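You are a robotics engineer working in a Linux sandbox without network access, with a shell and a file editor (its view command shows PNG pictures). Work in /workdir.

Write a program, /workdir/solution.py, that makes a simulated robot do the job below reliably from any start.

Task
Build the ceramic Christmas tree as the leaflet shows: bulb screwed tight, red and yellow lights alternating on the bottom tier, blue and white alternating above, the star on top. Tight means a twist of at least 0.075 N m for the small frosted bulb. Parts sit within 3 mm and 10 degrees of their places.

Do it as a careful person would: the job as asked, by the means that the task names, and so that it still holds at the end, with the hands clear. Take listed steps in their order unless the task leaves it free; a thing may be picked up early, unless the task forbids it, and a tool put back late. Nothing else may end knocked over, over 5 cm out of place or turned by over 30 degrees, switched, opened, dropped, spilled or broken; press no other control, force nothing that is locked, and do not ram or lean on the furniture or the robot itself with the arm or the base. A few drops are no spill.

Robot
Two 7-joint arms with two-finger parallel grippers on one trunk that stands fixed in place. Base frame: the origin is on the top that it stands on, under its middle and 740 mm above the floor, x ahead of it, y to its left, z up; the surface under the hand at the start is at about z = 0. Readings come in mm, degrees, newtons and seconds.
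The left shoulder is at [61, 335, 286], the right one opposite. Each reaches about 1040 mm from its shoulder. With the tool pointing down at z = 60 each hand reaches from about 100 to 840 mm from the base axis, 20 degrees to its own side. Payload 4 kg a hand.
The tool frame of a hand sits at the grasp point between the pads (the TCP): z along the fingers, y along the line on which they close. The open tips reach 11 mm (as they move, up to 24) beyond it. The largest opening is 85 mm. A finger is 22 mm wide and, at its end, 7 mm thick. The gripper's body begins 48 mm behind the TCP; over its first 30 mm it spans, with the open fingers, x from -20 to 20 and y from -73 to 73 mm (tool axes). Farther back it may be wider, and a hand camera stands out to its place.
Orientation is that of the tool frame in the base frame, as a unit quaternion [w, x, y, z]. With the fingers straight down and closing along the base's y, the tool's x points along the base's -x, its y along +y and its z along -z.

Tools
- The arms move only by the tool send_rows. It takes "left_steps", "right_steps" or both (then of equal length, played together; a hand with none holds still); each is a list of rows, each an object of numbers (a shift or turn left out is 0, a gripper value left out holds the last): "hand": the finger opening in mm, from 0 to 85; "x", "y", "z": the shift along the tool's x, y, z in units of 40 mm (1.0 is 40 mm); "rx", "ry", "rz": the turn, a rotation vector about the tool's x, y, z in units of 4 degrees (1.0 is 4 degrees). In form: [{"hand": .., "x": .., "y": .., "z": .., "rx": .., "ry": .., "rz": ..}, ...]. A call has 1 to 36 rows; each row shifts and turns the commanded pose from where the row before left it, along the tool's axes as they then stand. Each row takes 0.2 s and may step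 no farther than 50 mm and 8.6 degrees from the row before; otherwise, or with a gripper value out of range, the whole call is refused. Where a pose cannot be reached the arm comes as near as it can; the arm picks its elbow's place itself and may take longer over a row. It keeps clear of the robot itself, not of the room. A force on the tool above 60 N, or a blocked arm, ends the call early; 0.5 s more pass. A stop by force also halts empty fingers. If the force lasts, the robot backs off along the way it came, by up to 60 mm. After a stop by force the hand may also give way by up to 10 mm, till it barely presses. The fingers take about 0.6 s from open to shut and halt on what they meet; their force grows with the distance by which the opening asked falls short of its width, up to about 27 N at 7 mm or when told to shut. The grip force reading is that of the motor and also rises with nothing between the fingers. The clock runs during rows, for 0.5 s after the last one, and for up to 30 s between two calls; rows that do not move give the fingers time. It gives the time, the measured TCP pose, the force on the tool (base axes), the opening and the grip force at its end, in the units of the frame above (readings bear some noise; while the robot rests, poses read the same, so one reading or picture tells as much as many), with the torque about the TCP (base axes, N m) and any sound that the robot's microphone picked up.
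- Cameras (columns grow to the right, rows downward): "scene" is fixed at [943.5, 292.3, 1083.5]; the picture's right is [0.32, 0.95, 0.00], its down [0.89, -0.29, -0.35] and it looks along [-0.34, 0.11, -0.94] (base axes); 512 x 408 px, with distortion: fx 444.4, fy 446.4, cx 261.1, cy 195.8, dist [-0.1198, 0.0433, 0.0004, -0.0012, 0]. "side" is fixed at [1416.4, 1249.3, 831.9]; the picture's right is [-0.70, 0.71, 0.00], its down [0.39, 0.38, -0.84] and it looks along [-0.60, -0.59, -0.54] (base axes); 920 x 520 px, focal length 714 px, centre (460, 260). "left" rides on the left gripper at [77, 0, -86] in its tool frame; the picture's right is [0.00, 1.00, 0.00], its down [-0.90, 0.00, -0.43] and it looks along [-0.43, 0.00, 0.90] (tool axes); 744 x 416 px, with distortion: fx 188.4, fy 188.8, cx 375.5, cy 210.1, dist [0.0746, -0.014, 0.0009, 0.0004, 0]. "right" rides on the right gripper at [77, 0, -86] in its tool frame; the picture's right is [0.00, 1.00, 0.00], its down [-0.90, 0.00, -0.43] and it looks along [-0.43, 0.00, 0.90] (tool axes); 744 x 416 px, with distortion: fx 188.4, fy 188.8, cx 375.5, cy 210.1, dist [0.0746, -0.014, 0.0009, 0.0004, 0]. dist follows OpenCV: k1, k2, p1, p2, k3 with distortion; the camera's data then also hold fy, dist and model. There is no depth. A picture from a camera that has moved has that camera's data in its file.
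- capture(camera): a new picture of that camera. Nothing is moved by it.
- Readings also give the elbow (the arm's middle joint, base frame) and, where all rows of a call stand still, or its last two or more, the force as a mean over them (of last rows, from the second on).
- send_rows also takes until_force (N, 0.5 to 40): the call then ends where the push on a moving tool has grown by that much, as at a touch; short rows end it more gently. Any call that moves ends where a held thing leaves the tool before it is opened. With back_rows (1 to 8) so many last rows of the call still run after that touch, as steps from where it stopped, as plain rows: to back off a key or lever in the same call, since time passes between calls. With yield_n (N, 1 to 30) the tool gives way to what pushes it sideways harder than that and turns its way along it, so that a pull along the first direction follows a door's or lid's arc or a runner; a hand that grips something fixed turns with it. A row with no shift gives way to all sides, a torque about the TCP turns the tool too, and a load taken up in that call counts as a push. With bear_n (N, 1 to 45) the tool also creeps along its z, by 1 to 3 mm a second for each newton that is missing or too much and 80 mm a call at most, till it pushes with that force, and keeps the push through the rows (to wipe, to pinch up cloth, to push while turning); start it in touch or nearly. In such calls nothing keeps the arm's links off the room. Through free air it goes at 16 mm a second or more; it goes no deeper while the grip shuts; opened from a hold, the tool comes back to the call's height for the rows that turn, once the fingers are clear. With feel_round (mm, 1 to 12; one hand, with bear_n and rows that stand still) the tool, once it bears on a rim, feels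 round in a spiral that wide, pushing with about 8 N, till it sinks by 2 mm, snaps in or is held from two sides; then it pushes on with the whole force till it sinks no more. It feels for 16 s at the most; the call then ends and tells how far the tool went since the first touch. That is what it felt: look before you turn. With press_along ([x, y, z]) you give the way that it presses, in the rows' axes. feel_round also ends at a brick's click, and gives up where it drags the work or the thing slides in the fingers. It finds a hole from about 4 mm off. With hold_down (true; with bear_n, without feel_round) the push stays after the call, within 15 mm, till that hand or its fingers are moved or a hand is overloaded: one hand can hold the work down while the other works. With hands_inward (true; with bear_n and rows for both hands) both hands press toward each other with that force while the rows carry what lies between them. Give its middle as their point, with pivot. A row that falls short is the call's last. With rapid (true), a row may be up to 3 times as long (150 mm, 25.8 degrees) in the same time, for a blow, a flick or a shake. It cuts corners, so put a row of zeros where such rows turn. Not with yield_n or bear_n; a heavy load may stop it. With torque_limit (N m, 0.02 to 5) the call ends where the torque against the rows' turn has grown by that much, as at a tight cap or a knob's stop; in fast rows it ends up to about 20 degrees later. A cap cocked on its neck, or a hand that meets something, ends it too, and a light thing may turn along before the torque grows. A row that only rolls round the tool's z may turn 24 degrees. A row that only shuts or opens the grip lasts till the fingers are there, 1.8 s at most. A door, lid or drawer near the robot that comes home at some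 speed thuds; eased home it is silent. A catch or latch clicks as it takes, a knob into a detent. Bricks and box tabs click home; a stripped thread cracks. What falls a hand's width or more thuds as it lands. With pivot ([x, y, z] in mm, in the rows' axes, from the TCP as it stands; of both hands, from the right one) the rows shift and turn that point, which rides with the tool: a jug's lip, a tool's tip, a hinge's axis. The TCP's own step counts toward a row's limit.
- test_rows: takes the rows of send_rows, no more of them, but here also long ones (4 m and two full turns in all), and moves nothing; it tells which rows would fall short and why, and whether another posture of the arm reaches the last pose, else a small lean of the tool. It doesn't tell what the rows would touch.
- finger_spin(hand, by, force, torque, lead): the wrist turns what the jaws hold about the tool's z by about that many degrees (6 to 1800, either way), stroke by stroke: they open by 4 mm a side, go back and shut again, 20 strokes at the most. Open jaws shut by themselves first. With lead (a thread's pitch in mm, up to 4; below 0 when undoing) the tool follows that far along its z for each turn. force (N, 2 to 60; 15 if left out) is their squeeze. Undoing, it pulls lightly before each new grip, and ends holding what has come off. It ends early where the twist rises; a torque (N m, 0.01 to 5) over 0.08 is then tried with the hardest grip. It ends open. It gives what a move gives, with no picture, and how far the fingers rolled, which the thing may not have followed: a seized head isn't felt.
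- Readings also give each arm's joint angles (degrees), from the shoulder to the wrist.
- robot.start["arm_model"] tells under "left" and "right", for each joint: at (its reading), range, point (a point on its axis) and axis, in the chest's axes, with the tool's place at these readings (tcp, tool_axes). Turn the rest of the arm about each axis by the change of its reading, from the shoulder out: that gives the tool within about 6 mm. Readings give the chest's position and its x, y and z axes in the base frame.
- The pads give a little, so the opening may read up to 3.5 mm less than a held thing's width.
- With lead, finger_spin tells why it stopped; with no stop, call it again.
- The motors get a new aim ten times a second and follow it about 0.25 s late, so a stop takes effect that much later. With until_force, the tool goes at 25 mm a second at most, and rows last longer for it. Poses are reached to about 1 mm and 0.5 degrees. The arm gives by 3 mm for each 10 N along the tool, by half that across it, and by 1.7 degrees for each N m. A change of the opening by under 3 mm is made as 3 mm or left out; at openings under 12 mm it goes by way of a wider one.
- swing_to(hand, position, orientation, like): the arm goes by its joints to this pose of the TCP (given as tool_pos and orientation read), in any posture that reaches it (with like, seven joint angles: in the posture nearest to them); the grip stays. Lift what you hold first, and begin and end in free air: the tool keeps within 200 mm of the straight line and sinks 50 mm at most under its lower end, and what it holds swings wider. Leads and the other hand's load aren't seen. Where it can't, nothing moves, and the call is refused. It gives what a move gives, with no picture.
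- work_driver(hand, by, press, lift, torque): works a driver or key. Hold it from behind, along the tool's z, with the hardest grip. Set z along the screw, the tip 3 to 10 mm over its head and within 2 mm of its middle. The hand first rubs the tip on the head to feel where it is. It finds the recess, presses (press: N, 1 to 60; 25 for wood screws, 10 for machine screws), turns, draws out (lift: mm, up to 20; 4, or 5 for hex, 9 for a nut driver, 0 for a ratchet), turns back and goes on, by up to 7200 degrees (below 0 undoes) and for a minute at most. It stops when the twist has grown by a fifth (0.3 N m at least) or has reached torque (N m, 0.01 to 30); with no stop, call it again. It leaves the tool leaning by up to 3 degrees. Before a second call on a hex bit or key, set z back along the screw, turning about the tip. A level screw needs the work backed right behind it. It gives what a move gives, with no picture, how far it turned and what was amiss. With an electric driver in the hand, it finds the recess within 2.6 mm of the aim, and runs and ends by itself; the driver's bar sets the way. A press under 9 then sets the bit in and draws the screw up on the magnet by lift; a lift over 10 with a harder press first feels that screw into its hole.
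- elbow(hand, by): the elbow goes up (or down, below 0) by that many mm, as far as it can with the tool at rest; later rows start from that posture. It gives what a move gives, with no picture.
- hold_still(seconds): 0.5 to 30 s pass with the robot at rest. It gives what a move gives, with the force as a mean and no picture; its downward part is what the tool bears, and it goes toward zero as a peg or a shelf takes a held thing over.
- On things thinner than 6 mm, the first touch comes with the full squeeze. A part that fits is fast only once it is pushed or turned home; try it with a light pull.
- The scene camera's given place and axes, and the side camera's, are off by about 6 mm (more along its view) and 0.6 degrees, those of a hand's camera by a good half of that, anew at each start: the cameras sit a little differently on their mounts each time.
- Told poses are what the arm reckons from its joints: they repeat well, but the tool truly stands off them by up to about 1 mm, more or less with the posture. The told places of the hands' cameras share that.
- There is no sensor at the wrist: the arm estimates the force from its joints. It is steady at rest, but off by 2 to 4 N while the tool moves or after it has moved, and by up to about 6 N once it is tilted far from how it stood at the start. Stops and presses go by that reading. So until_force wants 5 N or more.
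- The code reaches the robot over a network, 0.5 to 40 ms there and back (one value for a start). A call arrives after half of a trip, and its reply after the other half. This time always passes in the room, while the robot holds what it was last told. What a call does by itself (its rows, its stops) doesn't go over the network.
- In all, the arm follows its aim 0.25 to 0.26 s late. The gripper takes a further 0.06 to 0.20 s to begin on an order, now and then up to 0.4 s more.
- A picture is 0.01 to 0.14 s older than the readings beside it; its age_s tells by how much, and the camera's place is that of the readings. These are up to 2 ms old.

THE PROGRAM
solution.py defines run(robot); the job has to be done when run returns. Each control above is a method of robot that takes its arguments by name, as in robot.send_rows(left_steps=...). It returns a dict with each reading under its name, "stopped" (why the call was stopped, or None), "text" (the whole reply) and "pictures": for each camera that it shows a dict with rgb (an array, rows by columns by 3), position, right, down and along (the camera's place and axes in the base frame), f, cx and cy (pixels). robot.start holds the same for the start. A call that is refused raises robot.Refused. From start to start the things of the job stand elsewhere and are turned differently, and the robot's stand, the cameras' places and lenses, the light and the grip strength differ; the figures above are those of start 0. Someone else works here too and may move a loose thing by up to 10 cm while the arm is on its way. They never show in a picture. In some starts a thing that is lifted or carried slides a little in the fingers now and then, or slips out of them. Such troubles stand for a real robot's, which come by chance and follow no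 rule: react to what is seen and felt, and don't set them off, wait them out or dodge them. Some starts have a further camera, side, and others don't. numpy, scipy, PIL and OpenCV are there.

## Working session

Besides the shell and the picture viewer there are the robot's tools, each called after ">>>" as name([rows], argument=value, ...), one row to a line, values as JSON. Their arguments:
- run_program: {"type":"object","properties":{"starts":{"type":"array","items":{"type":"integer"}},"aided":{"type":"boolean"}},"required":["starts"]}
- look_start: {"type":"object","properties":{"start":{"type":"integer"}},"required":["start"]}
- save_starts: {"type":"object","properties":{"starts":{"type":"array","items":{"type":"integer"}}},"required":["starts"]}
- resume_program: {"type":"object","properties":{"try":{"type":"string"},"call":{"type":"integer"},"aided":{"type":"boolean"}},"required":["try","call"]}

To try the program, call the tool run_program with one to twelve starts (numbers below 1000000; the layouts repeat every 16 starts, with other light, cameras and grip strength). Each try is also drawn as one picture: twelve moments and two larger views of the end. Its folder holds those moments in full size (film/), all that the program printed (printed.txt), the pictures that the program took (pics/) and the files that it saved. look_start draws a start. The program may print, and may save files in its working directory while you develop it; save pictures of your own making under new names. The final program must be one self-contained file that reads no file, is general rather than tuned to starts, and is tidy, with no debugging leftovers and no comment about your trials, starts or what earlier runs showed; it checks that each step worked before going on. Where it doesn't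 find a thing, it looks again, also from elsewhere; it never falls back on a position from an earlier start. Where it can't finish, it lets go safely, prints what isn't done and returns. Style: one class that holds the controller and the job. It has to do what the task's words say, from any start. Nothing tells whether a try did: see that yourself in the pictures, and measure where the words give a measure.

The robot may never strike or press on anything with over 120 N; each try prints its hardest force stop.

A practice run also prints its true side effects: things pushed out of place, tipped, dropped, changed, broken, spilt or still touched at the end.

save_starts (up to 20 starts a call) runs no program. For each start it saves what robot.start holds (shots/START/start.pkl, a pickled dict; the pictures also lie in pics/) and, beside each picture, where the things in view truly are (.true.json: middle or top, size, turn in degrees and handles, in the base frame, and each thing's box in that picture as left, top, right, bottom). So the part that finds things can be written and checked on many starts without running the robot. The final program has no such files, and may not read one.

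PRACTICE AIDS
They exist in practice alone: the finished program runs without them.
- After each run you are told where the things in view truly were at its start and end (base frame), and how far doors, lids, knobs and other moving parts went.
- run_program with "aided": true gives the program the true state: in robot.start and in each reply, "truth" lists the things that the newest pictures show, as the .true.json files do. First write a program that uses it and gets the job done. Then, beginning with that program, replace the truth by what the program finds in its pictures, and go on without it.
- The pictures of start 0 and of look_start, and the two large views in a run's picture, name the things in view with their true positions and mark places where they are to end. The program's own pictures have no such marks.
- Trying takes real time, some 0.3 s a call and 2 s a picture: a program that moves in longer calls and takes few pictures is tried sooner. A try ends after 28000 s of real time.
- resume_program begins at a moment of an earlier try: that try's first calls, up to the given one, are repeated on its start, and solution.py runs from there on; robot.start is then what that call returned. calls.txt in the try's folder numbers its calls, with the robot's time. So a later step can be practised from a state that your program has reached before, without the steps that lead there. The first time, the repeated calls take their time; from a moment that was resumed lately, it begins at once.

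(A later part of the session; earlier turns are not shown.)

```bash
cd /workdir; cat src/e_move.py src/f_plan.py
```

```text
    # ------------------------------------------------------------------ keeping clear

    def obstacles(self, but=()):
        """The table, the furniture and the known things as prisms."""
        prisms = [(600, 400, 0, 900, 900, 0, 0)]
        prisms += [((x0 + x1) / 2, (y0 + y1) / 2, 0, (x1 - x0) / 2, (y1 - y0) / 2, 0, top) for (x0, x1), (y0, y1), top in FURNITURE]
        for thing in self.things + self.ghosts:
            if thing is not self.held and not any(thing is other for other in but):
                prisms += self.prisms(thing)
        return np.array(prisms)

    def bulk_points(self, thing):
        """Points all over a thing, in its own frame."""
        if thing.kind in BULK:
            return np.vstack([self.ring(radius, height, 48) for radius, top in BULK[thing.kind] for height in (0, top)])
        return np.vstack([corners for _, corners in self.convex_parts(thing)] + [np.zeros((1, 3))])

    def hand_gaps(self, pose, points, prisms):
        """The gaps between prisms and the arm, with these points of the tool's frame, at a pose."""
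        prisms = prisms[self.gaps(pose[:3], prisms)[0] < 320]
        points = self.on(self.frame(pose), points)
        beside, above = self.gaps(points[points[:, 2] < prisms[:, 6].max() + 30], prisms)
        arm_beside, arm_above = self.gaps(self.posture(pose)[0], prisms)
        return np.r_[beside, arm_beside - 65], np.r_[above, arm_above - 65]

    def headroom(self, pose, prisms, opening=None, margin=10):
        """How far the hand, with what it holds, can come down from a pose and still keep its margin; below 0 it is too low."""
        points = np.vstack([self.hand_points(width) for width in {round(self.opening), round(opening or self.opening)}])
        if self.held:
            points = np.r_[points, self.on(self.inverse(self.hold), self.bulk_points(self.held))]
        margins = np.where(prisms[:, 6] > 100, 4, margin)
        prisms = prisms + np.outer(margins, (0, 0, 0, 0, 0, 1, 1))
        beside, above = self.hand_gaps(pose, points, prisms)
        return above[beside < 0].min()

    def strain(self, pose):
        """How awkward a pose is for the arm; infinite where it is out of reach."""
        _, stretch, (twist, bend, roll) = self.posture(pose)
        if stretch > 722 or abs(twist) > 125 or not 12 < bend < 113 or abs(roll) > 168:
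            return np.inf
        return (max(stretch - 670, 0) / 15 + max(abs(roll) - 135, 0) / 15 + max(bend - 100, 25 - bend, 0) / 5
                + max(abs(twist) - 80, 0) / 20)

    def cost(self, pose, opening, prisms, rise):
        """How awkward and how tight a pose is that is come to from rise above it."""
        strain = max(self.strain(pose), self.strain(self.raised(pose, rise)))
        if strain == np.inf:
            return strain
        beside, above = self.hand_gaps(pose, self.hand_points(opening), prisms)
        room = np.maximum(beside - 1.5, 2.5 * above)
        if room.min() < (-0.7 if self.held else 0.3):
            return np.inf
        troubles = sum(np.linalg.norm(pose[:3] - other[:3]) < 15 and np.abs(self.wrap(pose - other))[3:].max() < 12 for other in self.barred)
        return strain + max(6 - room[:, 1:].min(), 0) ** 2 / 6 + abs(self.unwound(pose)[3] - self.pose[3]) / 200 + 2 * troubles

    # ------------------------------------------------------------------ moving

    @staticmethod
    def raised(pose, by):
        return pose + np.r_[0, 0, by, 0, 0, 0]

    def unwound(self, pose, roll=None):
        """The same pose with its yaw counted so that the last joint stays within its range between any two poses."""
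        roll = self.posture(pose)[2][2] if roll is None else roll
        yaw = self.heading(self.on(self.frame(pose), -WRIST * UP) - self.shoulder) - roll - 170
        return np.r_[pose[:3], yaw + self.wrap(pose[3] - yaw), pose[4:]]

    def tool_pose(self, hand):
        w, x, y, z = self.reply[hand + "_orientation"]
        return self.pose_of(Record(p=self.reply[hand + "_tool_pos"], R=Rotation.from_quat((x, y, z, w)).as_matrix()))

    def read(self, reply):
        self.reply = reply
        self.pose = self.unwound(self.tool_pose("left"), reply["left_joint angles"][6])
        self.opening = reply["left_gripper_width"]
        if self.held:
            vars(self.held).update(vars(self.chain(self.frame(self.pose), self.inverse(self.hold))))

    def rows(self, poses, step):
        """The rows that lead from pose to pose, with a halt at each."""
        rows = []
        for start, end in zip(poses, poses[1:]):
            count = int(max(np.linalg.norm((end - start)[:3]) / step, np.abs(end - start)[3:].sum() / 8.4)) + 1
            marks = [self.frame(pose) for pose in np.linspace(start, end, count + 1)]
            for here, there in zip(marks, marks[1:]):
                change = self.chain(self.inverse(here), there)
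                values = np.r_[change.p / 40, Rotation.from_matrix(change.R).as_rotvec(degrees=True) / 4]
                rows.append(dict(zip(("x", "y", "z", "rx", "ry", "rz"), values.tolist())))
            rows.append({})
        return rows

    def call(self, control, **arguments):
        """Works one of the robot's controls, and notices where the held thing has slipped out."""
        try:
            self.read(control(**arguments))
        except self.robot.Refused as refusal:
            raise RuntimeError(f"a move was refused: {refusal}") from refusal
        if self.held and (self.opening < self.width - 4 or "left the tool" in (self.reply["stopped"] or "")):
            slipped, self.held = self.held, None
            slipped.p = slipped.p * (1, 1, 0)
            self.grip(self.width + 8)
            self.lose(slipped, "slipped out of the fingers")

    def send(self, rows, hand="left", **options):
        """Sends rows until they end or the robot stops."""
        for first in range(0, len(rows), 36):
            self.call(self.robot.send_rows, **{hand + "_steps": rows[first:first + 36]}, **options)
            if self.reply["stopped"]:
                break

    def move(self, *poses, step=40, opening=None):
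        """Moves through free air."""
        rows = self.rows([self.pose] + [self.unwound(pose) for pose in poses], step)
        if opening is not None:
            rows[0]["hand"] = opening
        self.send(rows)
        if self.reply["stopped"] or np.linalg.norm((self.pose - poses[-1])[:3]) > 8:
            raise RuntimeError(f"the hand didn't get to its place ({self.reply['stopped']})")

    def feel(self, pose, step, force):
        """Moves slowly towards a pose until the hand meets something. Returns how far it stayed short."""
        self.send(self.rows([self.pose, self.unwound(pose)], step), until_force=force)
        return np.linalg.norm((self.pose - pose)[:3])

    def grip(self, opening):
        self.send([{"hand": opening}])

    def route(self, waypoints, opening, least):
        """The lowest way over these poses that clears everything, and how awkward it is; infinite if it is out of reach."""
        way = waypoints[:1]
        for a, b in zip(waypoints, waypoints[1:]):
            way += list(np.linspace(a, b, int(np.abs((b - a) / (130, 130, np.inf, 60, 17, 17)).max()) + 2)[1:])
        way, prisms = np.array(way), self.obstacles()
        needed = [max([least] + [pose[2] - self.headroom(pose, prisms, opening) for pose in np.linspace(a, b, 14)])
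                  for a, b in zip(way, way[1:])]
        levels = np.minimum(np.maximum.accumulate(needed), np.maximum.accumulate(needed[::-1])[::-1])
        way[:, 2] = np.maximum(np.r_[way[0, 2], levels], np.r_[levels, way[-1, 2]])
        strain = max(map(self.strain, np.linspace(way[:-1], way[1:], 8)[1:-1].reshape(-1, 6)))
        return strain + max(levels.max() - max(waypoints[0][2], waypoints[-1][2]), 0) / 20, way

    def travel(self, goal, opening=None, least=0):
        """Goes to a pose, or as low over it as leaves room all round. Where the straight way is awkward, goes by the middle."""
        start, goal = self.pose, self.unwound(goal)

        def inward(pose):
            offset = np.r_[max(pose[0], 500), pose[1]] - self.shoulder[:2]
            return np.r_[self.shoulder[:2] + offset * min(1, 600 / np.linalg.norm(offset)), 0, pose[3], 0, 0]

        cost, way = self.route([start, goal], opening, least)
        if cost > 2:
            detour_cost, detour = self.route([start, inward(start), inward(goal), goal], opening, least)
            cost, way = (detour_cost, detour) if detour_cost + 1 < cost else (cost, way)
        if cost == np.inf:
            raise RuntimeError("there is no clear way for the hand")
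        way = [start, *way, self.raised(goal, max(-self.headroom(goal, self.obstacles(), opening), 0))]
        for before, pose in zip(way, way[1:]):
            if np.abs(pose - before).max() > 0.5:
                self.move(pose, opening=opening)
                self.lift_elbow()
        if opening and abs(self.opening - opening) > 3:
            self.grip(opening)

    def lift_elbow(self):
        """Left to itself the arm swings its elbow aside, and so down towards the leaflet."""
        if self.reply["left_elbow"][2] < 530 and abs(self.reply["left_joint angles"][2]) > 20:
            self.call(self.robot.elbow, hand="left", by=250)

    def withdraw(self, by):
        self.move(self.raised(self.pose, by), step=20)

    # ------------------------------------------------------------------ looking

    def look(self):
        return self.as_view(self.robot.capture(camera="left")["pictures"]["left"], self.frame(self.pose), self.opening)

    def look_from(self, x, y, yaw, height=260):
        """A view with the camera straight over a place."""
        def pose_at(turn, tilt):
            angles = (yaw + turn, 0, tilt)
            pose = np.r_[(x, y, height) - self.hand_axes(angles) @ CAMERA, angles]
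            return self.raised(pose, max(-self.headroom(pose, prisms, margin=25), 0))

        prisms = self.obstacles()
        poses = [(pose_at(turn, tilt), abs(turn) / 30 + abs(tilt + 8) / 5) for turn in range(-180, 180, 30) for tilt in (-8, 8, -24)]
        pose = min(poses, key=lambda entry: self.strain(entry[0]) + entry[0][2] / 30 + entry[1])[0]
        self.travel(pose, least=height - 110)
        return self.without(self.look(), [self.held])

    def look_round(self):
        """Views of the whole table, each time from somewhat other places."""
        x, y = self.random.uniform(-1, 1, 2) * (20, 50) * (self.troubles > 0)
        return [self.look_from(x + place[0], y + place[1], place[2]) for place in SURVEY]

    def survey(self):
        """Looks over the whole table, sets up the camera and finds the things."""
        views = self.look_round()
        self.calibrate(views)
        self.take_stock(views)
        x, y, _ = self.one("tray").p
        self.surveyed = self.calibrate(views + [self.look_from(x, y, yaw, 170) for yaw in (-270, -190, -110, -30)])
        if not self.surveyed:
            self.things = []
            raise RuntimeError("the tray's holes, by which the camera is set up, are not to be made out")

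    def lose(self, thing, why):
        """Gives up a thing's place as unknown, with all that sits on it. What is built on the base is kept as one."""
        self.lost_at, self.inspected = thing.p, False
        gone = self.load(thing)
        if thing.kind == "base" and len(gone) > 1:
            self.adrift = True
        else:
            self.things = [other for other in self.things if not any(other is one for one in gone)]
            self.ghosts += gone
        raise RuntimeError(f"the {thing.kind} {why}")

    def search(self):
        """Looks for the missing things, first round the place where one was lost, then all over the table."""
        (x0, x1), (y0, y1) = TABLE
        if (self.missing() or self.adrift) and self.lost_at is not None:
            places = np.clip(self.ring(60, 0, 3, self.lost_at)[:, :2], (x0 + 70, y0 + 130), (x1 - 50, y1 - 50))
            self.lost_at = None
            self.take_stock([self.look_from(x, y, self.pose[3]) for x, y in places])
        if self.missing() or self.adrift:
            self.take_stock(self.look_round())
        if self.adrift:
            raise RuntimeError("the tree is not to be seen")

    # ------------------------------------------------------------------ choosing grips and places

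    @staticmethod
    def seat(host, position, depth, period=15, spare=0.0, R=np.eye(3)):
        """A place on a host, or on the table. A thing enters it by depth, and may be let go spare above it."""
        return Record(host=host, p=np.array(position, float), R=R, depth=depth, turns=range(0, 360, period), spare=spare)

    def seat_frame(self, seat, turn=0):
        return self.chain(*[seat.host] if seat.host else [], seat, self.thing(None, (0, 0, 0), turn))

    def seated(self, kind, colour, seat, turn=0):
        thing = self.thing(kind, (0, 0, 0), 0, colour)
        self.settle(thing, seat, turn)
        return thing

    def settle(self, thing, seat, turn):
        vars(thing).update(vars(self.seat_frame(seat, turn)), seat=seat if seat.host else None,
                           level=seat.p[2] + (seat.host.level if seat.host else 0))

    def sits(self, thing):
        """Whether a thing stands in the middle of its seat, and is turned as the leaflet asks."""
        local = self.chain(self.inverse(self.seat_frame(thing.seat)), thing)
        period = thing.seat.turns.step
        return np.hypot(*local.p[:2]) < 4 and abs(self.wrap(self.heading(local.R[:, 0]), period)) < 8

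    def root(self, thing):
        return self.root(thing.seat.host) if thing.seat else thing

    def load(self, thing):
        """A thing and all that sits on it."""
        return [thing] + [one for other in self.things if other.seat and other.seat.host is thing for one in self.load(other)]

    def shift(self, thing, change):
        for one in self.load(thing):
            vars(one).update(vars(self.chain(change, one)))

    def free(self, seats):
        return [seat for seat in seats if not any(
            thing.seat and thing.seat.host is seat.host and np.allclose(thing.seat.p, seat.p) for thing in self.things)]

    def tray_seats(self):
        return self.free([self.seat(tray, hole - 12 * UP, 12, spare=5) for tray in self.all_of("tray") for hole in TRAY_HOLES])

    def block_seats(self, kind):
        foot = {"star": STAR_FOOT, "bulb": BULB_HOLE - 12 * UP}.get(kind)
        return [self.seat(block, foot, 12) for block in self.all_of("block") if foot is not None]

    def stack_seats(self, kind):
        host, height, depth, period = STACK.get(kind, (None,) * 4)
        return [self.seat(under, height * UP, depth, period) for under in self.all_of(host) if self.root(under).kind == "base"]

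    def socket_seats(self, colour):
        """The free sockets for a colour: every other one of its tier, counted from the same line on both tiers."""
        kind = next(kind for kind, colours in LIGHTS.items() if colour in colours)
        seats = []
        for tier in self.on_tree(kind):
            first = LIGHTS[kind].index(colour) + round(self.heading(self.one("large").R.T @ tier.R[:, 0]) / 60)
            seats += [self.seat(tier, socket * (1, 1, 0) + 10 * UP, 11.5) for socket in self.sockets(kind)[first % 2::2]]
        return self.free(seats)

    def on_tree(self, kind, colour=None):
        return [thing for thing in self.all_of(kind, colour) if thing.seat and self.root(thing).kind == "base"]

    def hand_pose(self, frame, hold):
        return self.pose_of(self.chain(frame, hold))

    def peek_pose(self, thing, pose):
        """From a held thing's last pose, one in which the camera looks past it and the fingers at what it is to go on."""
        back = max(BULK[thing.kind][0][0] + 30, 77) if thing.kind in TIERS else 35
        return pose + np.r_[70 * UP - back * self.hand_axes((pose[3], 0, 0))[:, 0], 0, 0, 0]

    def placing(self, thing, hold, width, seats):
        """The easiest (cost, seat, turn) at which the hand can put in a thing that it holds like this."""
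        prisms, opening = self.obstacles([thing]), round(width + 8)
        best = (np.inf, None, None)
        for seat in seats:
            for turn in seat.turns:
                pose = self.raised(self.hand_pose(self.seat_frame(seat, turn), hold), seat.spare)
                cost = self.cost(pose, opening, prisms, 45)
                if seat.host and cost < best[0]:
                    cost = max(cost, self.cost(self.peek_pose(thing, pose), opening, prisms, 0))
                best = min(best, (cost, seat, turn), key=lambda entry: entry[0])
            if best[0] < 0.8:
                break
        return best

    def taking(self, thing, style, prisms):
        """The easiest way to take a thing in this style."""
        tilt, x, z, along, width, *swing = style
        axes = self.turn("x", sum(swing)) @ self.hand_axes((0, 0, tilt))
        turns = GRIPS[thing.kind].turns if self.upright(thing) else (self.heading(-tilt * thing.R[2]),)
        holds = [self.chain(self.thing(None, (0, 0, 0), turn), Record(p=along * UP - axes @ (x, 0, z), R=axes)) for turn in turns]
        best = Record(cost=np.inf)
        for tightness, spare in enumerate(GRIPS[thing.kind].spares):
            for hold in holds if best.cost > 2 else ():
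                cost = tightness + self.cost(self.hand_pose(thing, hold), round(width + spare), prisms, 55)
                if cost < best.cost:
                    best = Record(cost=cost, hold=hold, width=width, least=8 if swing else width, opening=width + spare)
        return best

    def plan(self, thing, seats):
        """The easiest grip on a thing with which it can also be put in one of the seats, or None."""
        grips, prisms = GRIPS[thing.kind], self.obstacles([thing])
        if self.upright(thing):
            styles = grips.upright
        else:
            styles = grips.standing_up if self.upright(seats[0]) else grips.shifting + SLANTED[thing.kind]
        best = Record(cost=np.inf)
        for rank, style in enumerate(styles):
            if best.cost < 1 + 0.5 * rank:
                break
            option = self.taking(thing, style, prisms)
            option.cost += 0.5 * rank
            if option.cost < best.cost:
                option.cost += self.placing(thing, option.hold, option.width, seats)[0]
                best = min(best, option, key=lambda option: option.cost)
        return best if best.cost < np.inf else None

    def laying_seats(self, thing):
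        """Clear places on the table, near a lying thing, from which it could be stood up with ease."""
        spots = np.array([(x, y, 0) for x in range(460, 701, 30) for y in range(120, 801, 30)], float)
        spots = spots[~self.covered(spots, [other for other in self.things if other is not thing], 45)]
        prisms, seats = self.obstacles([thing]), []
        for spot, heading in product(sorted(spots, key=lambda spot: np.linalg.norm(spot - thing.p)), range(0, 360, 30)):
            laid = self.laid(thing.kind, spot, heading)
            if self.taking(laid, GRIPS[thing.kind].standing_up[0], prisms).cost < 1.5:
                seats.append(self.seat(None, laid.p, 0, 180, R=laid.R))
                if len(seats) == 6:
                    break
        return seats
```

```bash
cd /workdir; cat src/g_hand.py src/h_job.py src/z_run.py; cat dev/mk.sh; cat dev/debug.py
```

```text
    # ------------------------------------------------------------------ taking and placing

    def refit(self, thing, view, moved):
        """Corrects a thing's pose from a view, and with it that of moved and its load. Returns whether it is still there."""
        over = self.on_tree("large") if thing.kind in SMALL and not thing.seat else []
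        view = self.without(view, [self.held] + self.load(thing)[1:] + over)
        turn = 0 if thing.kind in ("base", "peg", "bulb") and self.upright(thing) else 1.5
        for spread in (2,) if thing.kind in SMALL else (2, 5):
            fitted = Record(**vars(thing))
            if thing.kind in BULK:
                fitted.p = np.r_[thing.p[:2], thing.level]
            self.fit(fitted, [view], (spread, spread, 0.5 * (thing.kind in BULK), 0, 0, turn * spread))
            thing.seen, thing.sharp = fitted.seen, fitted.sharp
            if not fitted.seen < self.enough(thing) and np.linalg.norm(fitted.p - thing.p) < 3 * spread:
                self.shift(moved, self.chain(fitted, self.inverse(thing)))
                return True
        return False

    def refit_stack(self, host, view):
        """Corrects the pose of what a thing is to go on. The tiers shift a little on one another, so each is fitted."""
        root = self.root(host)
        parts = [part for part in self.load(root) if part.kind in TIERS] or [root]
        for part in parts:
            if not self.refit(part, view, root if part is parts[0] else part) and part is host:
                self.lose(root, "isn't where it was")

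    def refit_held(self, view):
        """Finds how the held thing sits in the fingers now, for it may have slid."""
        spread = (1.5, 0.5, 2.5, 0.7, 1, 3) if self.held.kind in TIERS else (1, 0.3, 1, 0.5, 1.5, 5 * (self.held.kind == "star"))
        self.fit(self.held, [view], spread, view.tool.R, 0.03)
        self.hold = self.chain(self.inverse(self.held), view.tool)

    def reach(self, thing, grip, landmark):
        """Brings the open fingers round a thing, after a close look at it or at what it stands in."""
        self.aim = self.hand_pose(thing, grip.hold)
        self.travel(self.raised(self.aim, 55), grip.opening)
        if self.pose[2] > self.aim[2] + 100:
            self.feel(self.raised(self.aim, 80), 5, 8)
        if not self.refit(landmark, self.look(), landmark):
            self.lose(self.root(landmark), "isn't where it was")
        pose = self.hand_pose(thing, grip.hold)
        self.move(np.r_[pose[:2], self.pose[2], pose[3:]])
        if self.feel(pose, 5, 8) > 3 and self.feel(pose, 2, 8) > 3:
            self.lose(thing, "is in the fingers' way, or something near it")

    def close_on(self, thing, grip):
        self.grip(0)
        if not grip.least - 3 < self.opening < grip.width + 3:
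            self.grip(grip.opening)
            self.lose(thing, "didn't come between the fingers")

    def pick(self, thing, plan):
        self.inspected = False
        self.reach(thing, plan, thing)
        self.close_on(thing, plan)
        tool = self.frame(self.pose)
        across = tool.R[:, 1]
        thing.p = thing.p + across * (across @ (tool.p - self.on(thing, plan.hold.p)))
        self.origin = thing.seat or self.seat(None, thing.p, 0, 360, R=thing.R)
        self.held, self.hold, self.width, thing.seat = thing, self.chain(self.inverse(thing), tool), self.opening, None
        self.draw_out()
        self.move(self.raised(self.pose, 18), step=6)

    def draw_out(self):
        """Where the held thing reaches under the tree, draws it out from there."""
        for large in self.on_tree("large"):
            under = 4 - self.gaps(self.on(self.held, self.bulk_points(self.held)), self.prisms(large)[:1])[0].min()
            if under > 0 and self.held.p[2] < large.p[2] - 10:
                away = (self.held.p - large.p) * (1, 1, 0)
                lifted = self.raised(self.pose, 2)
                self.move(lifted, lifted + np.r_[away * under / np.linalg.norm(away), 0, 0, 0], step=4)

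    def over_seat(self, seat, turn, height, offset=(0, 0)):
        """The pose that holds the held thing at a height over its place in a seat."""
        return self.hand_pose(self.seat_frame(seat, turn), self.hold) + np.r_[offset, height, 0, 0, 0]

    def line_up(self, seat, turn):
        """Looks at the held thing and at what it is to go on, and brings it close over its seat."""
        thing, host = self.held, seat.host
        self.aim = self.over_seat(seat, turn, 0)
        if host:
            self.travel(self.peek_pose(thing, self.aim))
            view = self.look()
            self.refit_held(view)
            self.refit_stack(host, view)
            if thing.kind in TIERS:
                # The play of the tiers must not add up, so each goes a little towards the base's axis.
                inward = (self.root(host).p - host.p) @ host.R * (1, 1, 0)
                seat.p = seat.p * UP + inward / max(np.linalg.norm(inward), 1)
        self.travel(self.over_seat(seat, turn, seat.depth + 12))
        if thing.kind in TIERS or not host:
            self.refit_held(self.look())

    def height_in(self, seat):
        return (self.held.p - self.seat_frame(seat).p)[2]

    def insert(self, seat, turn):
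        """Lowers the held thing into a seat. Where it meets the rim, tries again a little to the side."""
        tier = self.held.kind in TIERS
        force, home = (10, 6) if tier else (6, seat.spare + 3)
        for tries, offset in enumerate([(0, 0), (0, 0), *self.ring(1.5, 0, 5)[:, :2], *self.ring(3, 0, 8)[:, :2]]):
            self.feel(self.over_seat(seat, turn, seat.depth + 4, offset), 5, force)
            self.feel(self.over_seat(seat, turn, seat.spare - 3, offset), 1.5, force)
            if home < self.height_in(seat) + 1 < seat.depth - 4:
                self.feel(self.over_seat(seat, turn, seat.spare - 3, offset), 1, force + 6)
            if self.height_in(seat) < home:
                return
            if not tier and not tries:
                # A picture leaves open how far off a small thing is; that it stands on the rim settles it.
                sight = self.held.p - self.on(self.frame(self.pose), CAMERA)
                sight /= np.linalg.norm(sight)
                self.held.p = self.held.p + sight * np.clip((seat.depth - 0.5 - self.height_in(seat)) * sight[2] / (sight[2] ** 2 + 0.1), -3, 3)
                self.hold = self.chain(self.inverse(self.held), self.frame(self.pose))
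            self.move(self.raised(self.pose, 5 if tries % 6 else 12), step=5)
            if tries % 6 == 0 and (tier or tries):
                self.line_up(seat, turn)
        raise RuntimeError(f"the {self.held.kind} doesn't go into its place")

    def place(self, seats):
        """Puts the held thing into the easiest of the seats, and checks it there. Returns whether one could be reached."""
        thing = self.held
        _, seat, turn = self.placing(thing, self.hold, self.width, seats)
        if seat is None:
            return False
        self.line_up(seat, turn)
        self.insert(seat, turn)
        self.held = None
        self.grip(self.width + 8)
        self.settle(thing, seat, turn)
        self.withdraw(45)
        self.confirm(thing, self.look())
        return True

    def confirm(self, thing, view):
        """Checks that a thing is where it was put."""
        if thing.seat and thing.kind == "bulb":
            return      # white on white: the fingers check it as they come to turn it
        if thing.seat and thing.kind in SMALL:
            fitted = Record(**vars(thing))
            self.fit(fitted, [view], (1, 1, 0, 0, 0, 4 * (thing.kind == "star")), caution=0.05)
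            if fitted.seen < self.enough(thing):
                self.lose(thing, "doesn't stand in its place")
            return
        if not self.refit(thing, view, thing):
            self.lose(thing, "isn't where it was put")
        if thing.seat and not self.sits(thing):
            thing.seat = None
            raise RuntimeError(f"the {thing.kind} sits askew")

    # ------------------------------------------------------------------ the job

    def loose_lights(self, colour=None):
        """The lights that aren't on the tree: lying ones first, then the nearest."""
        lights = [peg for peg in self.all_of("peg", colour) if not peg.seat or peg.seat.host.kind == "tray"]
        return sorted(lights, key=lambda peg: (self.upright(peg), peg.seat is not None, np.linalg.norm(peg.p - self.pose[:3])))

    def moves(self, things, goals):
        """The moves (thing, seats) that may get one of these things towards the goals, the most direct first."""
        for thing in things:
            yield thing, goals
        for thing in things:
            if thing.kind == "peg" and not thing.seat:
                yield thing, self.tray_seats()
        for thing in things:
            if not self.upright(thing):
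                yield thing, self.laying_seats(thing)
        for thing, peg in product(things, self.loose_lights()):
            if not peg.seat and 0 < np.linalg.norm(peg.p - thing.p) < 80:
                yield peg, self.tray_seats()

    def bring(self, things, goals):
        """Makes the next move that gets one of these things towards one of the goals."""
        if not things or not goals:
            raise RuntimeError("a part is not to be seen")
        seats = goals if any(thing is self.held for thing in things) else []
        if not self.held:
            plans = ((thing, seats, self.plan(thing, seats)) for thing, seats in self.moves(things, goals) if seats)
            thing, seats, plan = next((entry for entry in plans if entry[2]), (None,) * 3)
            if not plan:
                self.lose(things[0], "offers no grip")
            self.pick(thing, plan)
        if not self.place(seats):
            self.barred.append(self.aim)
            self.put_away()

    def put_away(self):
        """Parks the held thing in the tray, or puts it back."""
        thing = self.held
        if not (thing.kind == "peg" and self.place(self.tray_seats()) or self.place([self.origin])):
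            raise RuntimeError(f"there is no place for the {thing.kind}")

    def hemmed_in(self, peg):
        """Whether the tree, once it is built, would cover a loose light or leave the hand no room at it."""
        x, y, _ = self.one("base").p
        if peg.seat or np.linalg.norm(self.on(peg, 20 * UP)[:2] - (x, y)) > 170:
            return False
        prisms = np.r_[self.obstacles([peg]), [(x, y, 0, 0, 0, radius, top) for radius, top in TREE]]
        styles = GRIPS["peg"].upright if self.upright(peg) else GRIPS["peg"].shifting
        return self.gaps(self.on(peg, 20 * UP), prisms[-len(TREE):])[0].min() < 25 or all(
            self.taking(peg, style, prisms).cost > 6 for style in styles)

    def stack(self, kind):
        """Sets a part on the one under it. Before the large tier, lights that stand too close go to the tray."""
        close = list(filter(self.hemmed_in, self.loose_lights())) if kind == "large" else []
        if close:
            self.bring(close, self.tray_seats())
        else:
            self.bring(self.all_of(kind), self.stack_seats(kind))

    def set_light(self, colour):
        self.bring(self.loose_lights(colour), self.socket_seats(colour))

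    def spin(self, degrees):
        """Turns the bulb. Returns whether the twist rose to the tight one, and after how many degrees."""
        self.call(self.robot.finger_spin, hand="left", by=degrees, torque=TIGHT, lead=np.copysign(2.5, degrees), force=20)
        rolled = abs(self.reply.get("fingers rolled", 0))
        self.wound += np.copysign(rolled, degrees)
        return "twist" in (self.reply["stopped"] or ""), rolled

    def screw_bulb(self):
        """Screws the bulb in until, well down its thread, it doesn't give to a second try."""
        if not self.all_of("bulb"):     # the one place where it doesn't show is the base, so the fingers feel for it there
            self.things += [self.seated("bulb", None, seat) for seat in self.stack_seats("bulb")]
        if not self.on_tree("bulb"):
            self.wound = 0
            return self.stack("bulb")
        bulb = self.one("bulb")
        self.settle(bulb, bulb.seat, 0)
        hold = Record(p=(49 - min(self.wound / 144, 6)) * UP, R=self.hand_axes((0, 0, 0)))
        holds = [self.chain(self.thing(None, (0, 0, 0), turn), hold) for turn in range(0, 360, 10)]
        hold = min(holds, key=lambda hold: abs(self.posture(self.hand_pose(bulb, hold))[2][2]))
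        grip = Record(hold=hold, least=22, width=22, opening=36)
        self.reach(bulb, grip, self.one("base"))
        self.close_on(bulb, grip)
        for _ in range(6):
            stiff, rolled = self.spin(1000)
            self.tight = stiff and rolled < 40 and self.wound > 540
            if self.tight or self.wound > 1900:
                break
            if stiff and self.wound <= 540:
                self.spin(-180)
        self.withdraw(45)
        if not self.tight:
            self.wound = min(self.wound, 720)
            raise RuntimeError("the bulb doesn't get tight")

    def inspect(self):
        """Looks at the finished tree from all round, and ends high over it."""
        large = self.one("large")
        for x, y, _ in self.on(large, self.sockets("large")):
            view = self.look_from(x, y, self.pose[3])
            for peg in self.on_tree("peg"):
                if np.hypot(*(peg.p[:2] - (x, y))) < 35:
                    self.confirm(peg, view)
        self.confirm(self.one("star"), self.look_from(*self.on(self.one("star"), (0, 45, 0))[:2], self.pose[3], 360))
        self.inspected = True

    def open_steps(self):
        """What is still to do, in the leaflet's order, as (name, next move)."""
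        if not self.surveyed:
            yield "finding the parts", self.survey
        if self.adrift:
            yield "finding the tree", self.search
        if not self.tight:
            yield "screwing the bulb tight", self.screw_bulb
        for kind in ("large", "medium", "top", "star"):
            if not self.on_tree(kind):
                yield f"setting on the {kind}" + " tier" * (kind in LIGHTS), partial(self.stack, kind)
            for colour in LIGHTS.get(kind, ()):
                if len(self.on_tree("peg", colour)) < PARTS["peg", colour]:
                    yield f"setting the {colour} lights", partial(self.set_light, colour)
        if not self.inspected:
            yield "checking the tree", self.inspect

    def get_ready(self):
        """Lifts both hands, and parks the right one."""
        for hand in ("left", "right"):
            pose = self.tool_pose(hand)
            way = [pose, self.raised(pose, max(340 - pose[2], 1))] + [np.r_[400, -250, 340, 0, 0, 0]] * (hand == "right")
            self.send(self.rows(way, 40), hand)
        self.move(np.r_[540, 720, 340, -20, 0, 0])

    def recover(self):
        """After trouble: gets the hand clear, and looks for what is missing."""
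        if self.aim is not None:
            self.barred.append(self.aim)
        self.aim = None
        self.lift_elbow()
        if self.pose[2] < 200:
            self.withdraw(30)
        if self.surveyed:
            self.search()

    def let_go(self):
        """Sets down what the hand holds, at worst right where it is, and lifts the hand."""
        if self.held and not self.attempt(self.put_away) and self.held:
            self.attempt(partial(self.feel, self.raised(self.pose, -self.held.p[2] - 3), 3, 6))
            self.held = None
            self.attempt(partial(self.grip, min(self.width + 14, 85)))
        self.attempt(partial(self.withdraw, 60))

    def attempt(self, action):
        """Returns whether an action went through without trouble."""
        try:
            action()
        except RuntimeError as trouble:
            print(f"Trouble: {trouble}.")
            self.troubles += 1
            return False
        return True

    def build(self):
        """Works through the open steps, until there are none or the troubles have no end."""
        self.attempt(self.get_ready)
        failures = 0
        for _ in range(120):
            steps = list(self.open_steps())
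            if not steps:
                print("The tree is built.")
                return
            failures = 0 if self.attempt(steps[0][1]) else failures + 1
            if failures > 7 or self.troubles > 30:
                break
            if failures:
                self.attempt(self.recover)
        self.let_go()
        print("Not done:", ", ".join(name for name, _ in self.open_steps()) + ".")


def run(robot):
    TreeBuilder(robot).build()
#!/bin/bash
cd /workdir
if [ "$1" = final ]; then cat src/*.py > solution.py; else cat src/[a-y]_*.py dev/debug.py > solution.py; fi
python3 -m py_compile solution.py && wc -l solution.py


import sys, pickle, time, traceback
np.set_printoptions(suppress=True, precision=1, linewidth=250)


DROPS = lambda dice: []
LOG = open("log.txt", "w")


class Debug(TreeBuilder):
    n = 0
    def log(self, *a):
        print(f"[{self.reply['t']:.0f}|{self.calls}]", *a, file=LOG, flush=True)
    calls = 0
    def read(self, reply):
        self.calls += 1
        super().read(reply)
        if reply.get("stopped") and "as much as was asked" not in reply["stopped"]:
            self.log("STOP", reply["stopped"][:110], reply["left_ft_force"], self.pose)
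        for line in reply["text"].split("\n"):
            if "sound" in line or "heard" in line or "micro" in line:
                self.log("SOUND", line)
    def look(self):
        self.calls += 1
        r = self.robot.capture(camera="left")
        self.truth = r.get("truth") or []
        view = self.as_view(r["pictures"]["left"], self.frame(self.pose), self.opening)
        view.n = self.n
        ok, jpg = cv2.imencode(".png", view.picture["rgb"])
        pickle.dump(dict(picture={**view.picture, "rgb": jpg}, tool=view.tool, opening=self.opening, mount=self.mount, grey=self.grey,
                         things=self.things, held=self.held, hold=self.hold, truth=self.truth, pose=self.pose, call=self.calls), open(f"v{self.n:03d}.pkl", "wb"))
        self.n += 1
        return view
    def error(self, thing):
        mid = {"peg": 18, "base": 23, "large": 30.5, "medium": 29, "top": 31}.get(thing.kind)
        name = thing.colour + " peg" if thing.colour else thing.kind
        T = [t for t in self.truth if name in t["name"]]
        if not T or mid is None:
            return ""
        c = self.on(thing, mid * UP)
        t = min(T, key=lambda t: np.linalg.norm(c - t["centre"]))
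        return f"err {c - t['centre']} truetilt {t['tilt']}"
    def name(self, t):
        return (t.colour or "") + t.kind
    def refit(self, thing, view, *a, **k):
        p, R = thing.p, thing.R
        try:
            return super().refit(thing, view, *a, **k)
        finally:
            self.log(f"  v{view.n} refit", self.name(thing), f"seen {thing.seen:.2f}/{thing.sharp:.1f} d", thing.p - p, Rotation.from_matrix(thing.R @ R.T).as_rotvec(degrees=True), self.error(thing))
    def refit_held(self, view):
        t = self.held; p, R = t.p, t.R
        turned = super().refit_held(view)
        self.log(f"  v{view.n} held", self.name(t), f"seen {t.seen:.2f}/{t.sharp:.1f} d", (t.p - p) @ view.tool.R, Rotation.from_matrix(t.R @ R.T).as_rotvec(degrees=True) @ view.tool.R, self.error(t), "w", self.opening)
        return turned
    def confirm(self, thing, view):
        if thing.seat and thing.kind in SMALL:
            f = Record(**vars(thing)); self.fit(f, [view], (1, 1, 0, 0, 0, 4 * (thing.kind == 'star')), caution=0.05)
            self.log(f"  v{view.n} confirm", self.name(thing), f"seen {f.seen:.2f}/{f.sharp:.1f} d", f.p - thing.p, self.error(thing))
        super().confirm(thing, view)
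    def pick(self, thing, plan):
        self.log("PICK", self.name(thing), thing.p, "lying" * int(thing.R[2, 2] < .5), "pose", self.hand_pose(thing, plan.hold).round(), f"cost {plan.cost:.1f} open", plan.opening)
        super().pick(thing, plan)
    def insert(self, seat, turn):
        self.log("  insert", seat.host and seat.host.kind, self.over_seat(seat, turn, 0).round(), "j", np.round(self.reply["left_joint angles"]))
        self.into = seat
        try:
            super().insert(seat, turn)
        finally:
            self.into = None
    into = None
    def feel(self, pose, step, force):
        short = super().feel(pose, step, force)
        if self.into and step < 2:
            self.log("    poke at", self.held.p - self.seat_frame(self.into).p, bool(self.reply["stopped"]))
        elif short > 1.5 or self.reply["stopped"]:
            self.log("    feel short", (self.pose - pose)[:3], self.reply["left_ft_force"], bool(self.reply["stopped"]))
        return short
    def attempt(self, action):
        def logged():
            try:
                action()
            except RuntimeError as e:
                self.log("TROUBLE", e, self.pose, "j", np.round(self.reply["left_joint angles"]))
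                raise
        return super().attempt(logged)
    drops = []
    def send(self, rows, hand="left", **options):
        if self.held and self.held.kind in self.drops and not options and len(rows) > 1 and not self.into \
                and self.dice.random() < (0.03 if self.held.kind == "peg" else 0.03 * len(rows) + 0.1):
            k = self.dice.integers(1, len(rows))
            self.drops.remove(self.held.kind)
            rows = rows[:k + 1]; rows[k] = {**rows[k], "hand": min(85, self.width + 5)}
            self.read(self.robot.send_rows(left_steps=rows[:36]))
            self.log("DROP", self.name(self.held), self.held.p)
            rows = [{"hand": 0}]
            slipped, self.held = self.held, None
            slipped.p = slipped.p * (1, 1, 0)
            self.grip(min(self.width + 8, 85))
            self.lose(slipped, "was dropped on purpose")
        super().send(rows, hand, **options)
    def lift_elbow(self):
        z, n = self.reply["left_elbow"][2], self.calls
        super().lift_elbow()
        if z < 410: self.log("    elbow", z, self.reply["left_elbow"][2], self.pose.round())
    def calibrate(self, views):
        ok = super().calibrate(views)
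        self.log("CALIB", ok, np.round(self.mount, 2).tolist())
        return ok
    def take_stock(self, views):
        before = list(self.things); t0 = time.process_time()
        super().take_stock(views)
        new = [t for t in self.things if not any(t is b for b in before)]
        self.log("STOCK", len(views), "missing", self.missing(), f"cpu {time.process_time() - t0:.0f}",
                 [f"{self.name(t)} {t.p} {t.seen:.2f}" for t in new if len(new) < 5 or t.seen < .85])


class Spy:
    def __init__(self, robot):
        self.r = robot
    def __getattr__(self, name):
        return getattr(self.r, name)
    def finger_spin(self, **k):
        r = self.r.finger_spin(**k)
        print("SPIN", k, r["stopped"], r.get("fingers rolled"), r["left_tool_pos"], r["left_gripper_width"], file=LOG, flush=True)
        return r


def run(robot):
    b = Debug(Spy(robot))
    b.dice = np.random.default_rng(int(robot.start["pictures"]["left"]["rgb"].sum()) + 1)
    b.drops = list(DROPS(b.dice))
    try:
        b.build()
    except Exception:
        b.log(traceback.format_exc()); print("CRASH", sys.exc_info()[1])
    b.log("END cpu", round(time.process_time()))
```

```bash
cd /workdir; grep -nE "CALIB|large|medium|top|base" runs/024_start68/log.txt | cut -c1-220 | head -80; cat dev/off.py
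```

```text
1:[52|44] CALIB True [-1.06, 3.14, 4.71, -0.29, -0.36, 0.29]
2:[52|44] STOCK 11 missing [] cpu 34 ['large [495.9  61.    0. ] 0.72']
3:[93|55] CALIB True [-1.75, 2.71, 4.61, -0.37, -0.24, 0.18]
13:[140|90]   v19 refit base seen 1.00/3.0 d [0.8 1.1 0.5] [0. 0. 0.] err [-0.5  0.1  0.5] truetilt 0
14:[141|91]   insert base [542. 459.  85. -60.  -0.  40.] j [-64.  53. -44.  97.  -8.  42. -80.]
17:[154|101]   v21 refit base seen 0.96/2.7 d [-0.5 -1.4  0. ] [0. 0. 0.] err [-1.  -1.3  0.5] truetilt 0
43:[310|158] PICK large [495.9  61.    0. ]  pose [496.  61.  68. 131.   0.  -0.] cost 0.0 open 72
44:[318|164]   v31 refit large seen 0.85/1.9 d [0.6 2.5 0.1] [ 0.   0.  -0.5] err [-1.5  0.4 -0.4] truetilt 0
45:[334|175]   v32 held large seen 0.81/2.0 d [ 0.7  0.7 -0.3] [-0.4 -0.   0.4] err [-0.6 -0.4  0.2] truetilt 0 w 50.3
46:[334|175]   v32 refit base seen 0.96/2.6 d [ 0.2 -0.7 -0.2] [0. 0. 0.] err [-0.8 -2.   0.4] truetilt 0
47:[337|179]   v33 held large seen 0.81/2.0 d [-0.2  0.1  0.5] [-0.2 -0.1 -0.2] err [-1.1 -0.5 -0.2] truetilt 0 w 50.3
48:[337|179]   insert base [549. 443. 101. 135.  -1.  -0.] j [-22.  37. -14.  90.  10.  53.  49.]
50:[345|184]   v34 refit large seen 0.95/2.3 d [-0.2  0.4 -0.4] [ 0.   0.  -0.2] err [-1.  -0.6 -0.5] truetilt 0
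54:[360|195]   v36 refit large seen 0.98/2.5 d [-0.   0.1 -0.1] [0. 0. 0.] err [-1.  -0.5 -0.6] truetilt 0
55:[362|197]   insert large [ 612.  479.   82. -150.    0.   -0.] j [-12.  46.   6.  76.  -5.  59. -11.]
61:[386|214]   v39 refit large seen 0.95/2.3 d [-0.3  0.1 -0.1] [ 0.   0.  -0.1] err [-1.3 -0.4 -0.6] truetilt 0
62:[388|216]   insert large [549. 375.  82.  89.   0. -13.] j [-34.  45. -36.  91.  14.  53.  89.]
68:[413|235]   v42 refit large seen 0.98/2.3 d [0.5 0.  0.3] [0.  0.  0.5] err [-0.8 -0.4 -0.3] truetilt 0
69:[414|236]   insert large [487. 479.  82. 150.   0.  -1.] j [-13.  33.  10. 103.  -9.  45.  58.]
75:[438|254]   v45 refit large seen 0.96/2.3 d [ 0.5  0.3 -0.1] [ 0.   0.  -0.4] err [-0.3 -0.1 -0.4] truetilt 0
76:[439|255]   insert large [ 487.  408.   83. -151.   -0.   -1.] j [  7.  32.  25. 107. -19.  44.  -1.]
82:[463|273]   v48 refit large seen 0.98/2.4 d [-1.1 -0.1 -0.2] [0.  0.  0.2] err [-1.4 -0.2 -0.7] truetilt 0
83:[465|275]   insert large [607. 410.  83. 150.  -1. -15.] j [-14.  38.   0.  95. -17.  37.  57.]
89:[493|296]   v51 refit large seen 0.91/2.3 d [-0.2 -0.1 -0. ] [ 0.   0.  -0.6] err [-0.6 -0.4 -0.7] truetilt 0
90:[496|298]   insert large [549. 509.  84. -91.   0. -24.] j [ 17.  43.  37.  97.  -1.  41. -77.]
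93:[502|303] PICK medium [559.9 249.4   0. ]  pose [560. 249.  68. -88.   0.  -0.] cost 0.1 open 58.8
94:[507|307]   v53 refit medium seen 0.79/1.7 d [ 0.5  0.6 -0.1] [0.  0.  0.2] err [-0.6  0.  -0.1] truetilt 0
95:[517|314]   v54 held medium seen 0.82/2.0 d [ 0.3 -0.1 -0.3] [ 0.1  0.  -0.1] err [-0.5  0.1  0.1] truetilt 0 w 38.6
96:[517|314]   v54 refit large seen 0.98/2.4 d [ 0.6 -0.2  0. ] [ 0.   0.  -0.2] err [-0.  -0.6 -0.6] truetilt 0
97:[519|316]   v55 held medium seen 0.83/2.1 d [ 0.1  0.1 -0.2] [0.1 0.  0.1] err [-0.3 -0.1  0.7] truetilt 0 w 38.6
98:[519|316]   insert large [549. 443. 146. -76.   0.   0.] j [  6.  35.  30.  88. -19.  62. -75.]
101:[527|321]   v56 refit medium seen 0.77/1.9 d [-0.2  0.3  0.1] [ 0.   0.  -0.1] err [-0.   0.3  0.4] truetilt 0
105:[545|335]   v58 refit large seen 1.00/2.5 d [ 0.1 -0.4 -0. ] [0.  0.  0.1] err [ 0.1 -1.  -0.7] truetilt 0
106:[545|335]   v58 refit medium seen 0.96/2.2 d [-0.2 -0.1 -0.1] [ 0.   0.  -0.1] err [-0.1 -0.2  0.3] truetilt 0
107:[547|337]   insert medium [509. 467. 130. -31.  -0. -15.] j [   5.   40.   27.   84.   -6.   70. -128.]
113:[571|354]   v61 refit large seen nan/0.0 d [0.  0.  0.2] [ 0.  0. -0.] err [ 0.1 -1.  -0.5] truetilt 0
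114:[571|354]   v61 refit medium seen 0.99/2.3 d [ 0.9  0.5 -0.2] [ 0.   0.  -0.4] err [-0.2  0.3  0.3] truetilt 0
115:[572|355]   insert medium [549. 395. 128. -92.   0.  14.] j [-15.  36.   1.  88. -16.  61. -64.]
121:[595|372]   v64 refit large seen 0.99/2.4 d [-1.  -0.2 -0.2] [ 0.  0. -0.] err [-0.9 -1.2 -0.7] truetilt 0
122:[595|372]   v64 refit medium seen 0.96/2.2 d [-0.4 -1.1  0.1] [0.  0.  0.5] err [-0.7 -1.   0.2] truetilt 0
123:[597|374]   insert medium [ 591.  465.  128. -151.    0.  -14.] j [-14.  33.  -3.  94.   9.  40. -24.]
129:[622|390]   v67 refit large seen 1.00/2.4 d [0.1 0.5 0.1] [0.  0.  0.1] err [-0.9 -0.7 -0.5] truetilt 0
130:[622|390]   v67 refit medium seen 0.95/2.2 d [-0.6 -0.4 -0.2] [0.  0.  0.4] err [-1.3 -0.9  0.1] truetilt 0
131:[624|392]   insert medium [590. 418. 128. 149.  -0. -14.] j [-34.  36. -29.  93.  11.  43.  34.]
137:[647|408]   v70 refit large seen 1.00/2.5 d [ 0.6 -0.5 -0. ] [ 0.  0. -0.] err [-0.3 -1.1 -0.6] truetilt 0
138:[647|408]   v70 refit medium seen 0.96/2.2 d [-0.1  0.4  0.3] [ 0.   0.  -0.4] err [-0.8 -0.9  0.4] truetilt 0
139:[649|410]   insert medium [549. 488. 129. -91.   0. -24.] j [ 18.  38.  34.  94.   5.  49. -83.]
145:[681|432]   v73 refit large seen nan/0.0 d [-0.  -0.   0.1] [0. 0. 0.] err [-0.3 -1.1 -0.5] truetilt 0
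146:[681|432]   v73 refit medium seen 0.91/2.0 d [ 1.1 -0.6 -0. ] [ 0.   0.  -0.2] err [ 0.3 -1.5  0.4] truetilt 0
147:[682|433]   insert medium [ 510.  420.  128. -151.    0.   32.] j [-24.  53. -18.  62.   4.  96. -20.]
150:[689|438] PICK top [427.5 261.7   0. ]  pose [ 427.  262.   70. -149.    0.   -0.] cost 0.0 open 37.6
151:[693|441]   v75 refit top seen 0.86/1.8 d [-0.4  0.2 -0.1] [ 0.   0.  -0.1] err [-1.9 -0.  -0.1] truetilt 0
152:[702|448]   v76 held top seen 0.96/2.3 d [ 0.7  0.3 -0.5] [ 0.1 -0.2 -0. ] err [-0.9 -0.6  0.9] truetilt 0 w 17.9
153:[702|448]   v76 refit large seen nan/0.0 d [-0.  0.  0.] [ 0.  0. -0.] err [-0.3 -1.1 -0.5] truetilt 0
154:[702|448]   v76 refit medium seen 0.99/2.3 d [-1.1 -0.4 -0.4] [0.  0.  0.9] err [-0.8 -1.9  0. ] truetilt 0
155:[704|450]   v77 held top seen 0.97/2.3 d [ 0.2 -0.1 -0.5] [ 0.  -0.1 -0.1] err [ 0.  -0.5  0.9] truetilt 1 w 17.9
156:[704|450]   insert medium [ 547.  441.  191. -150.    0.   -0.] j [-22.  31. -15.  82.   8.  68. -24.]
158:[712|455]   v78 refit top seen 0.94/2.1 d [ 0.2 -0.7  0.2] [0.  0.  0.3] err [-0.2 -0.7  0.7] truetilt 0
162:[728|468]   v80 refit large seen 1.00/2.5 d [-0.2 -0.6 -0.1] [ 0.  0. -0.] err [-0.5 -1.8 -0.6] truetilt 0
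163:[728|468]   v80 refit medium seen 0.99/2.3 d [0.1 0.8 0.3] [0.  0.  0.2] err [-0.9 -1.7  0.1] truetilt 0
164:[728|468]   v80 refit top seen 0.86/1.9 d [ 0.2 -0.1 -0.5] [0. 0. 0.] err [-0.  -0.6  0.4] truetilt 0
165:[730|469]   insert top [ 549.  442.  225. -120.   -0.    0.] j [-17.  29.  -7.  78.   3.  73. -50.]
import sys,pickle,numpy as np,cv2,glob,time
from scipy.spatial.transform import Rotation as Rot
np.set_printoptions(suppress=True,precision=2,linewidth=200)
exec(''.join(open(f).read() for f in sorted(glob.glob('/workdir/src/[a-y]_*.py'))),globals())
def blank():
    b=TreeBuilder.__new__(TreeBuilder); b.mount=np.zeros(6); b.grey=np.array([150,135,120.]); b.random=np.random.default_rng(0); b.held=None; b.things=[]; b.shoulder=np.array([61,335,286.]); b.pose=np.array([550,500,200,-180,0,0.]); b.opening=85; b.barred=[]; b.ghosts=[]; b.adrift=False; b.troubles=0; b.surveyed=False; return b
def vw(b,f):
    p=pickle.load(open(f,'rb')); q=p['left_orientation']
    v=b.as_view(p,Record(p=np.array(p['left_tool_pos']),R=Rot.from_quat(q[1:]+q[:1]).as_matrix()),p['left_gripper_width']); return v
def truth(V):
    T={}
    for v in V:
        for t in v.picture['truth']: T[(t['name'],tuple(t['centre']))]=t
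    return list(T.values())
def draw(b,v,things,sc=3,box=None,mask=False):
    im=(255*(v.picture['rgb'][...,::-1]/255)**.8).astype(np.uint8)
    if mask: im[v.free==0,2]=im[v.free==0,2]//2+70
    im=cv2.resize(im,None,fx=sc,fy=sc,interpolation=cv2.INTER_CUBIC)
    for t in things:
        for _,name,P,st in b.edges(t,[v],1):
            uv=(b.project(v,b.on(t,P))+.5)*sc-.5
            for a in uv: cv2.circle(im,(int(round(a[0])),int(round(a[1]))),0 if sc<4 else 1,(255,0,255) if t.colour!='red' else (255,255,0),-1)
    if box is not None: im=im[box[1]*sc:box[3]*sc,box[0]*sc:box[2]*sc]
    return im
def around(b,v,t,half,sc):
    u,w=b.project(v,b.on(t,[0,0,20])).round().astype(int); u=np.clip(u,half,744-half);w=np.clip(w,half,416-half)
    return draw(b,v,[t],sc,(u-half,w-half,u+half,w+half))
def sheet(ims,cols,out='/workdir/v/a.png'):
    h=max(i.shape[0] for i in ims);w=max(i.shape[1] for i in ims)
    W=np.zeros((h*-(-len(ims)//cols),w*cols,3),np.uint8)
    for k,i in enumerate(ims): W[h*(k//cols):h*(k//cols)+i.shape[0],w*(k%cols):w*(k%cols)+i.shape[1]]=i
    cv2.imwrite(out,W)
def load(f):
    d=pickle.load(open(f,'rb')); b=blank(); b.surveyed=True; b.mount,b.grey,b.things,b.held,b.hold,b.pose,b.opening=d['mount'],d['grey'],d['things'],d['held'],d['hold'],d['pose'],d['opening']
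    p=dict(d['picture']); p['rgb']=cv2.imdecode(p['rgb'],1); v=b.as_view(p,d['tool'],d['opening']); v.truth=d['truth']; v.call=d['call']
    return b,v
def nearest(b,v,kinds=('peg',)):
    if b.held: return b.held
    return min([t for t in b.things if t.kind in kinds],key=lambda t:np.linalg.norm(t.p[:2]-v.tool.p[:2]))
```

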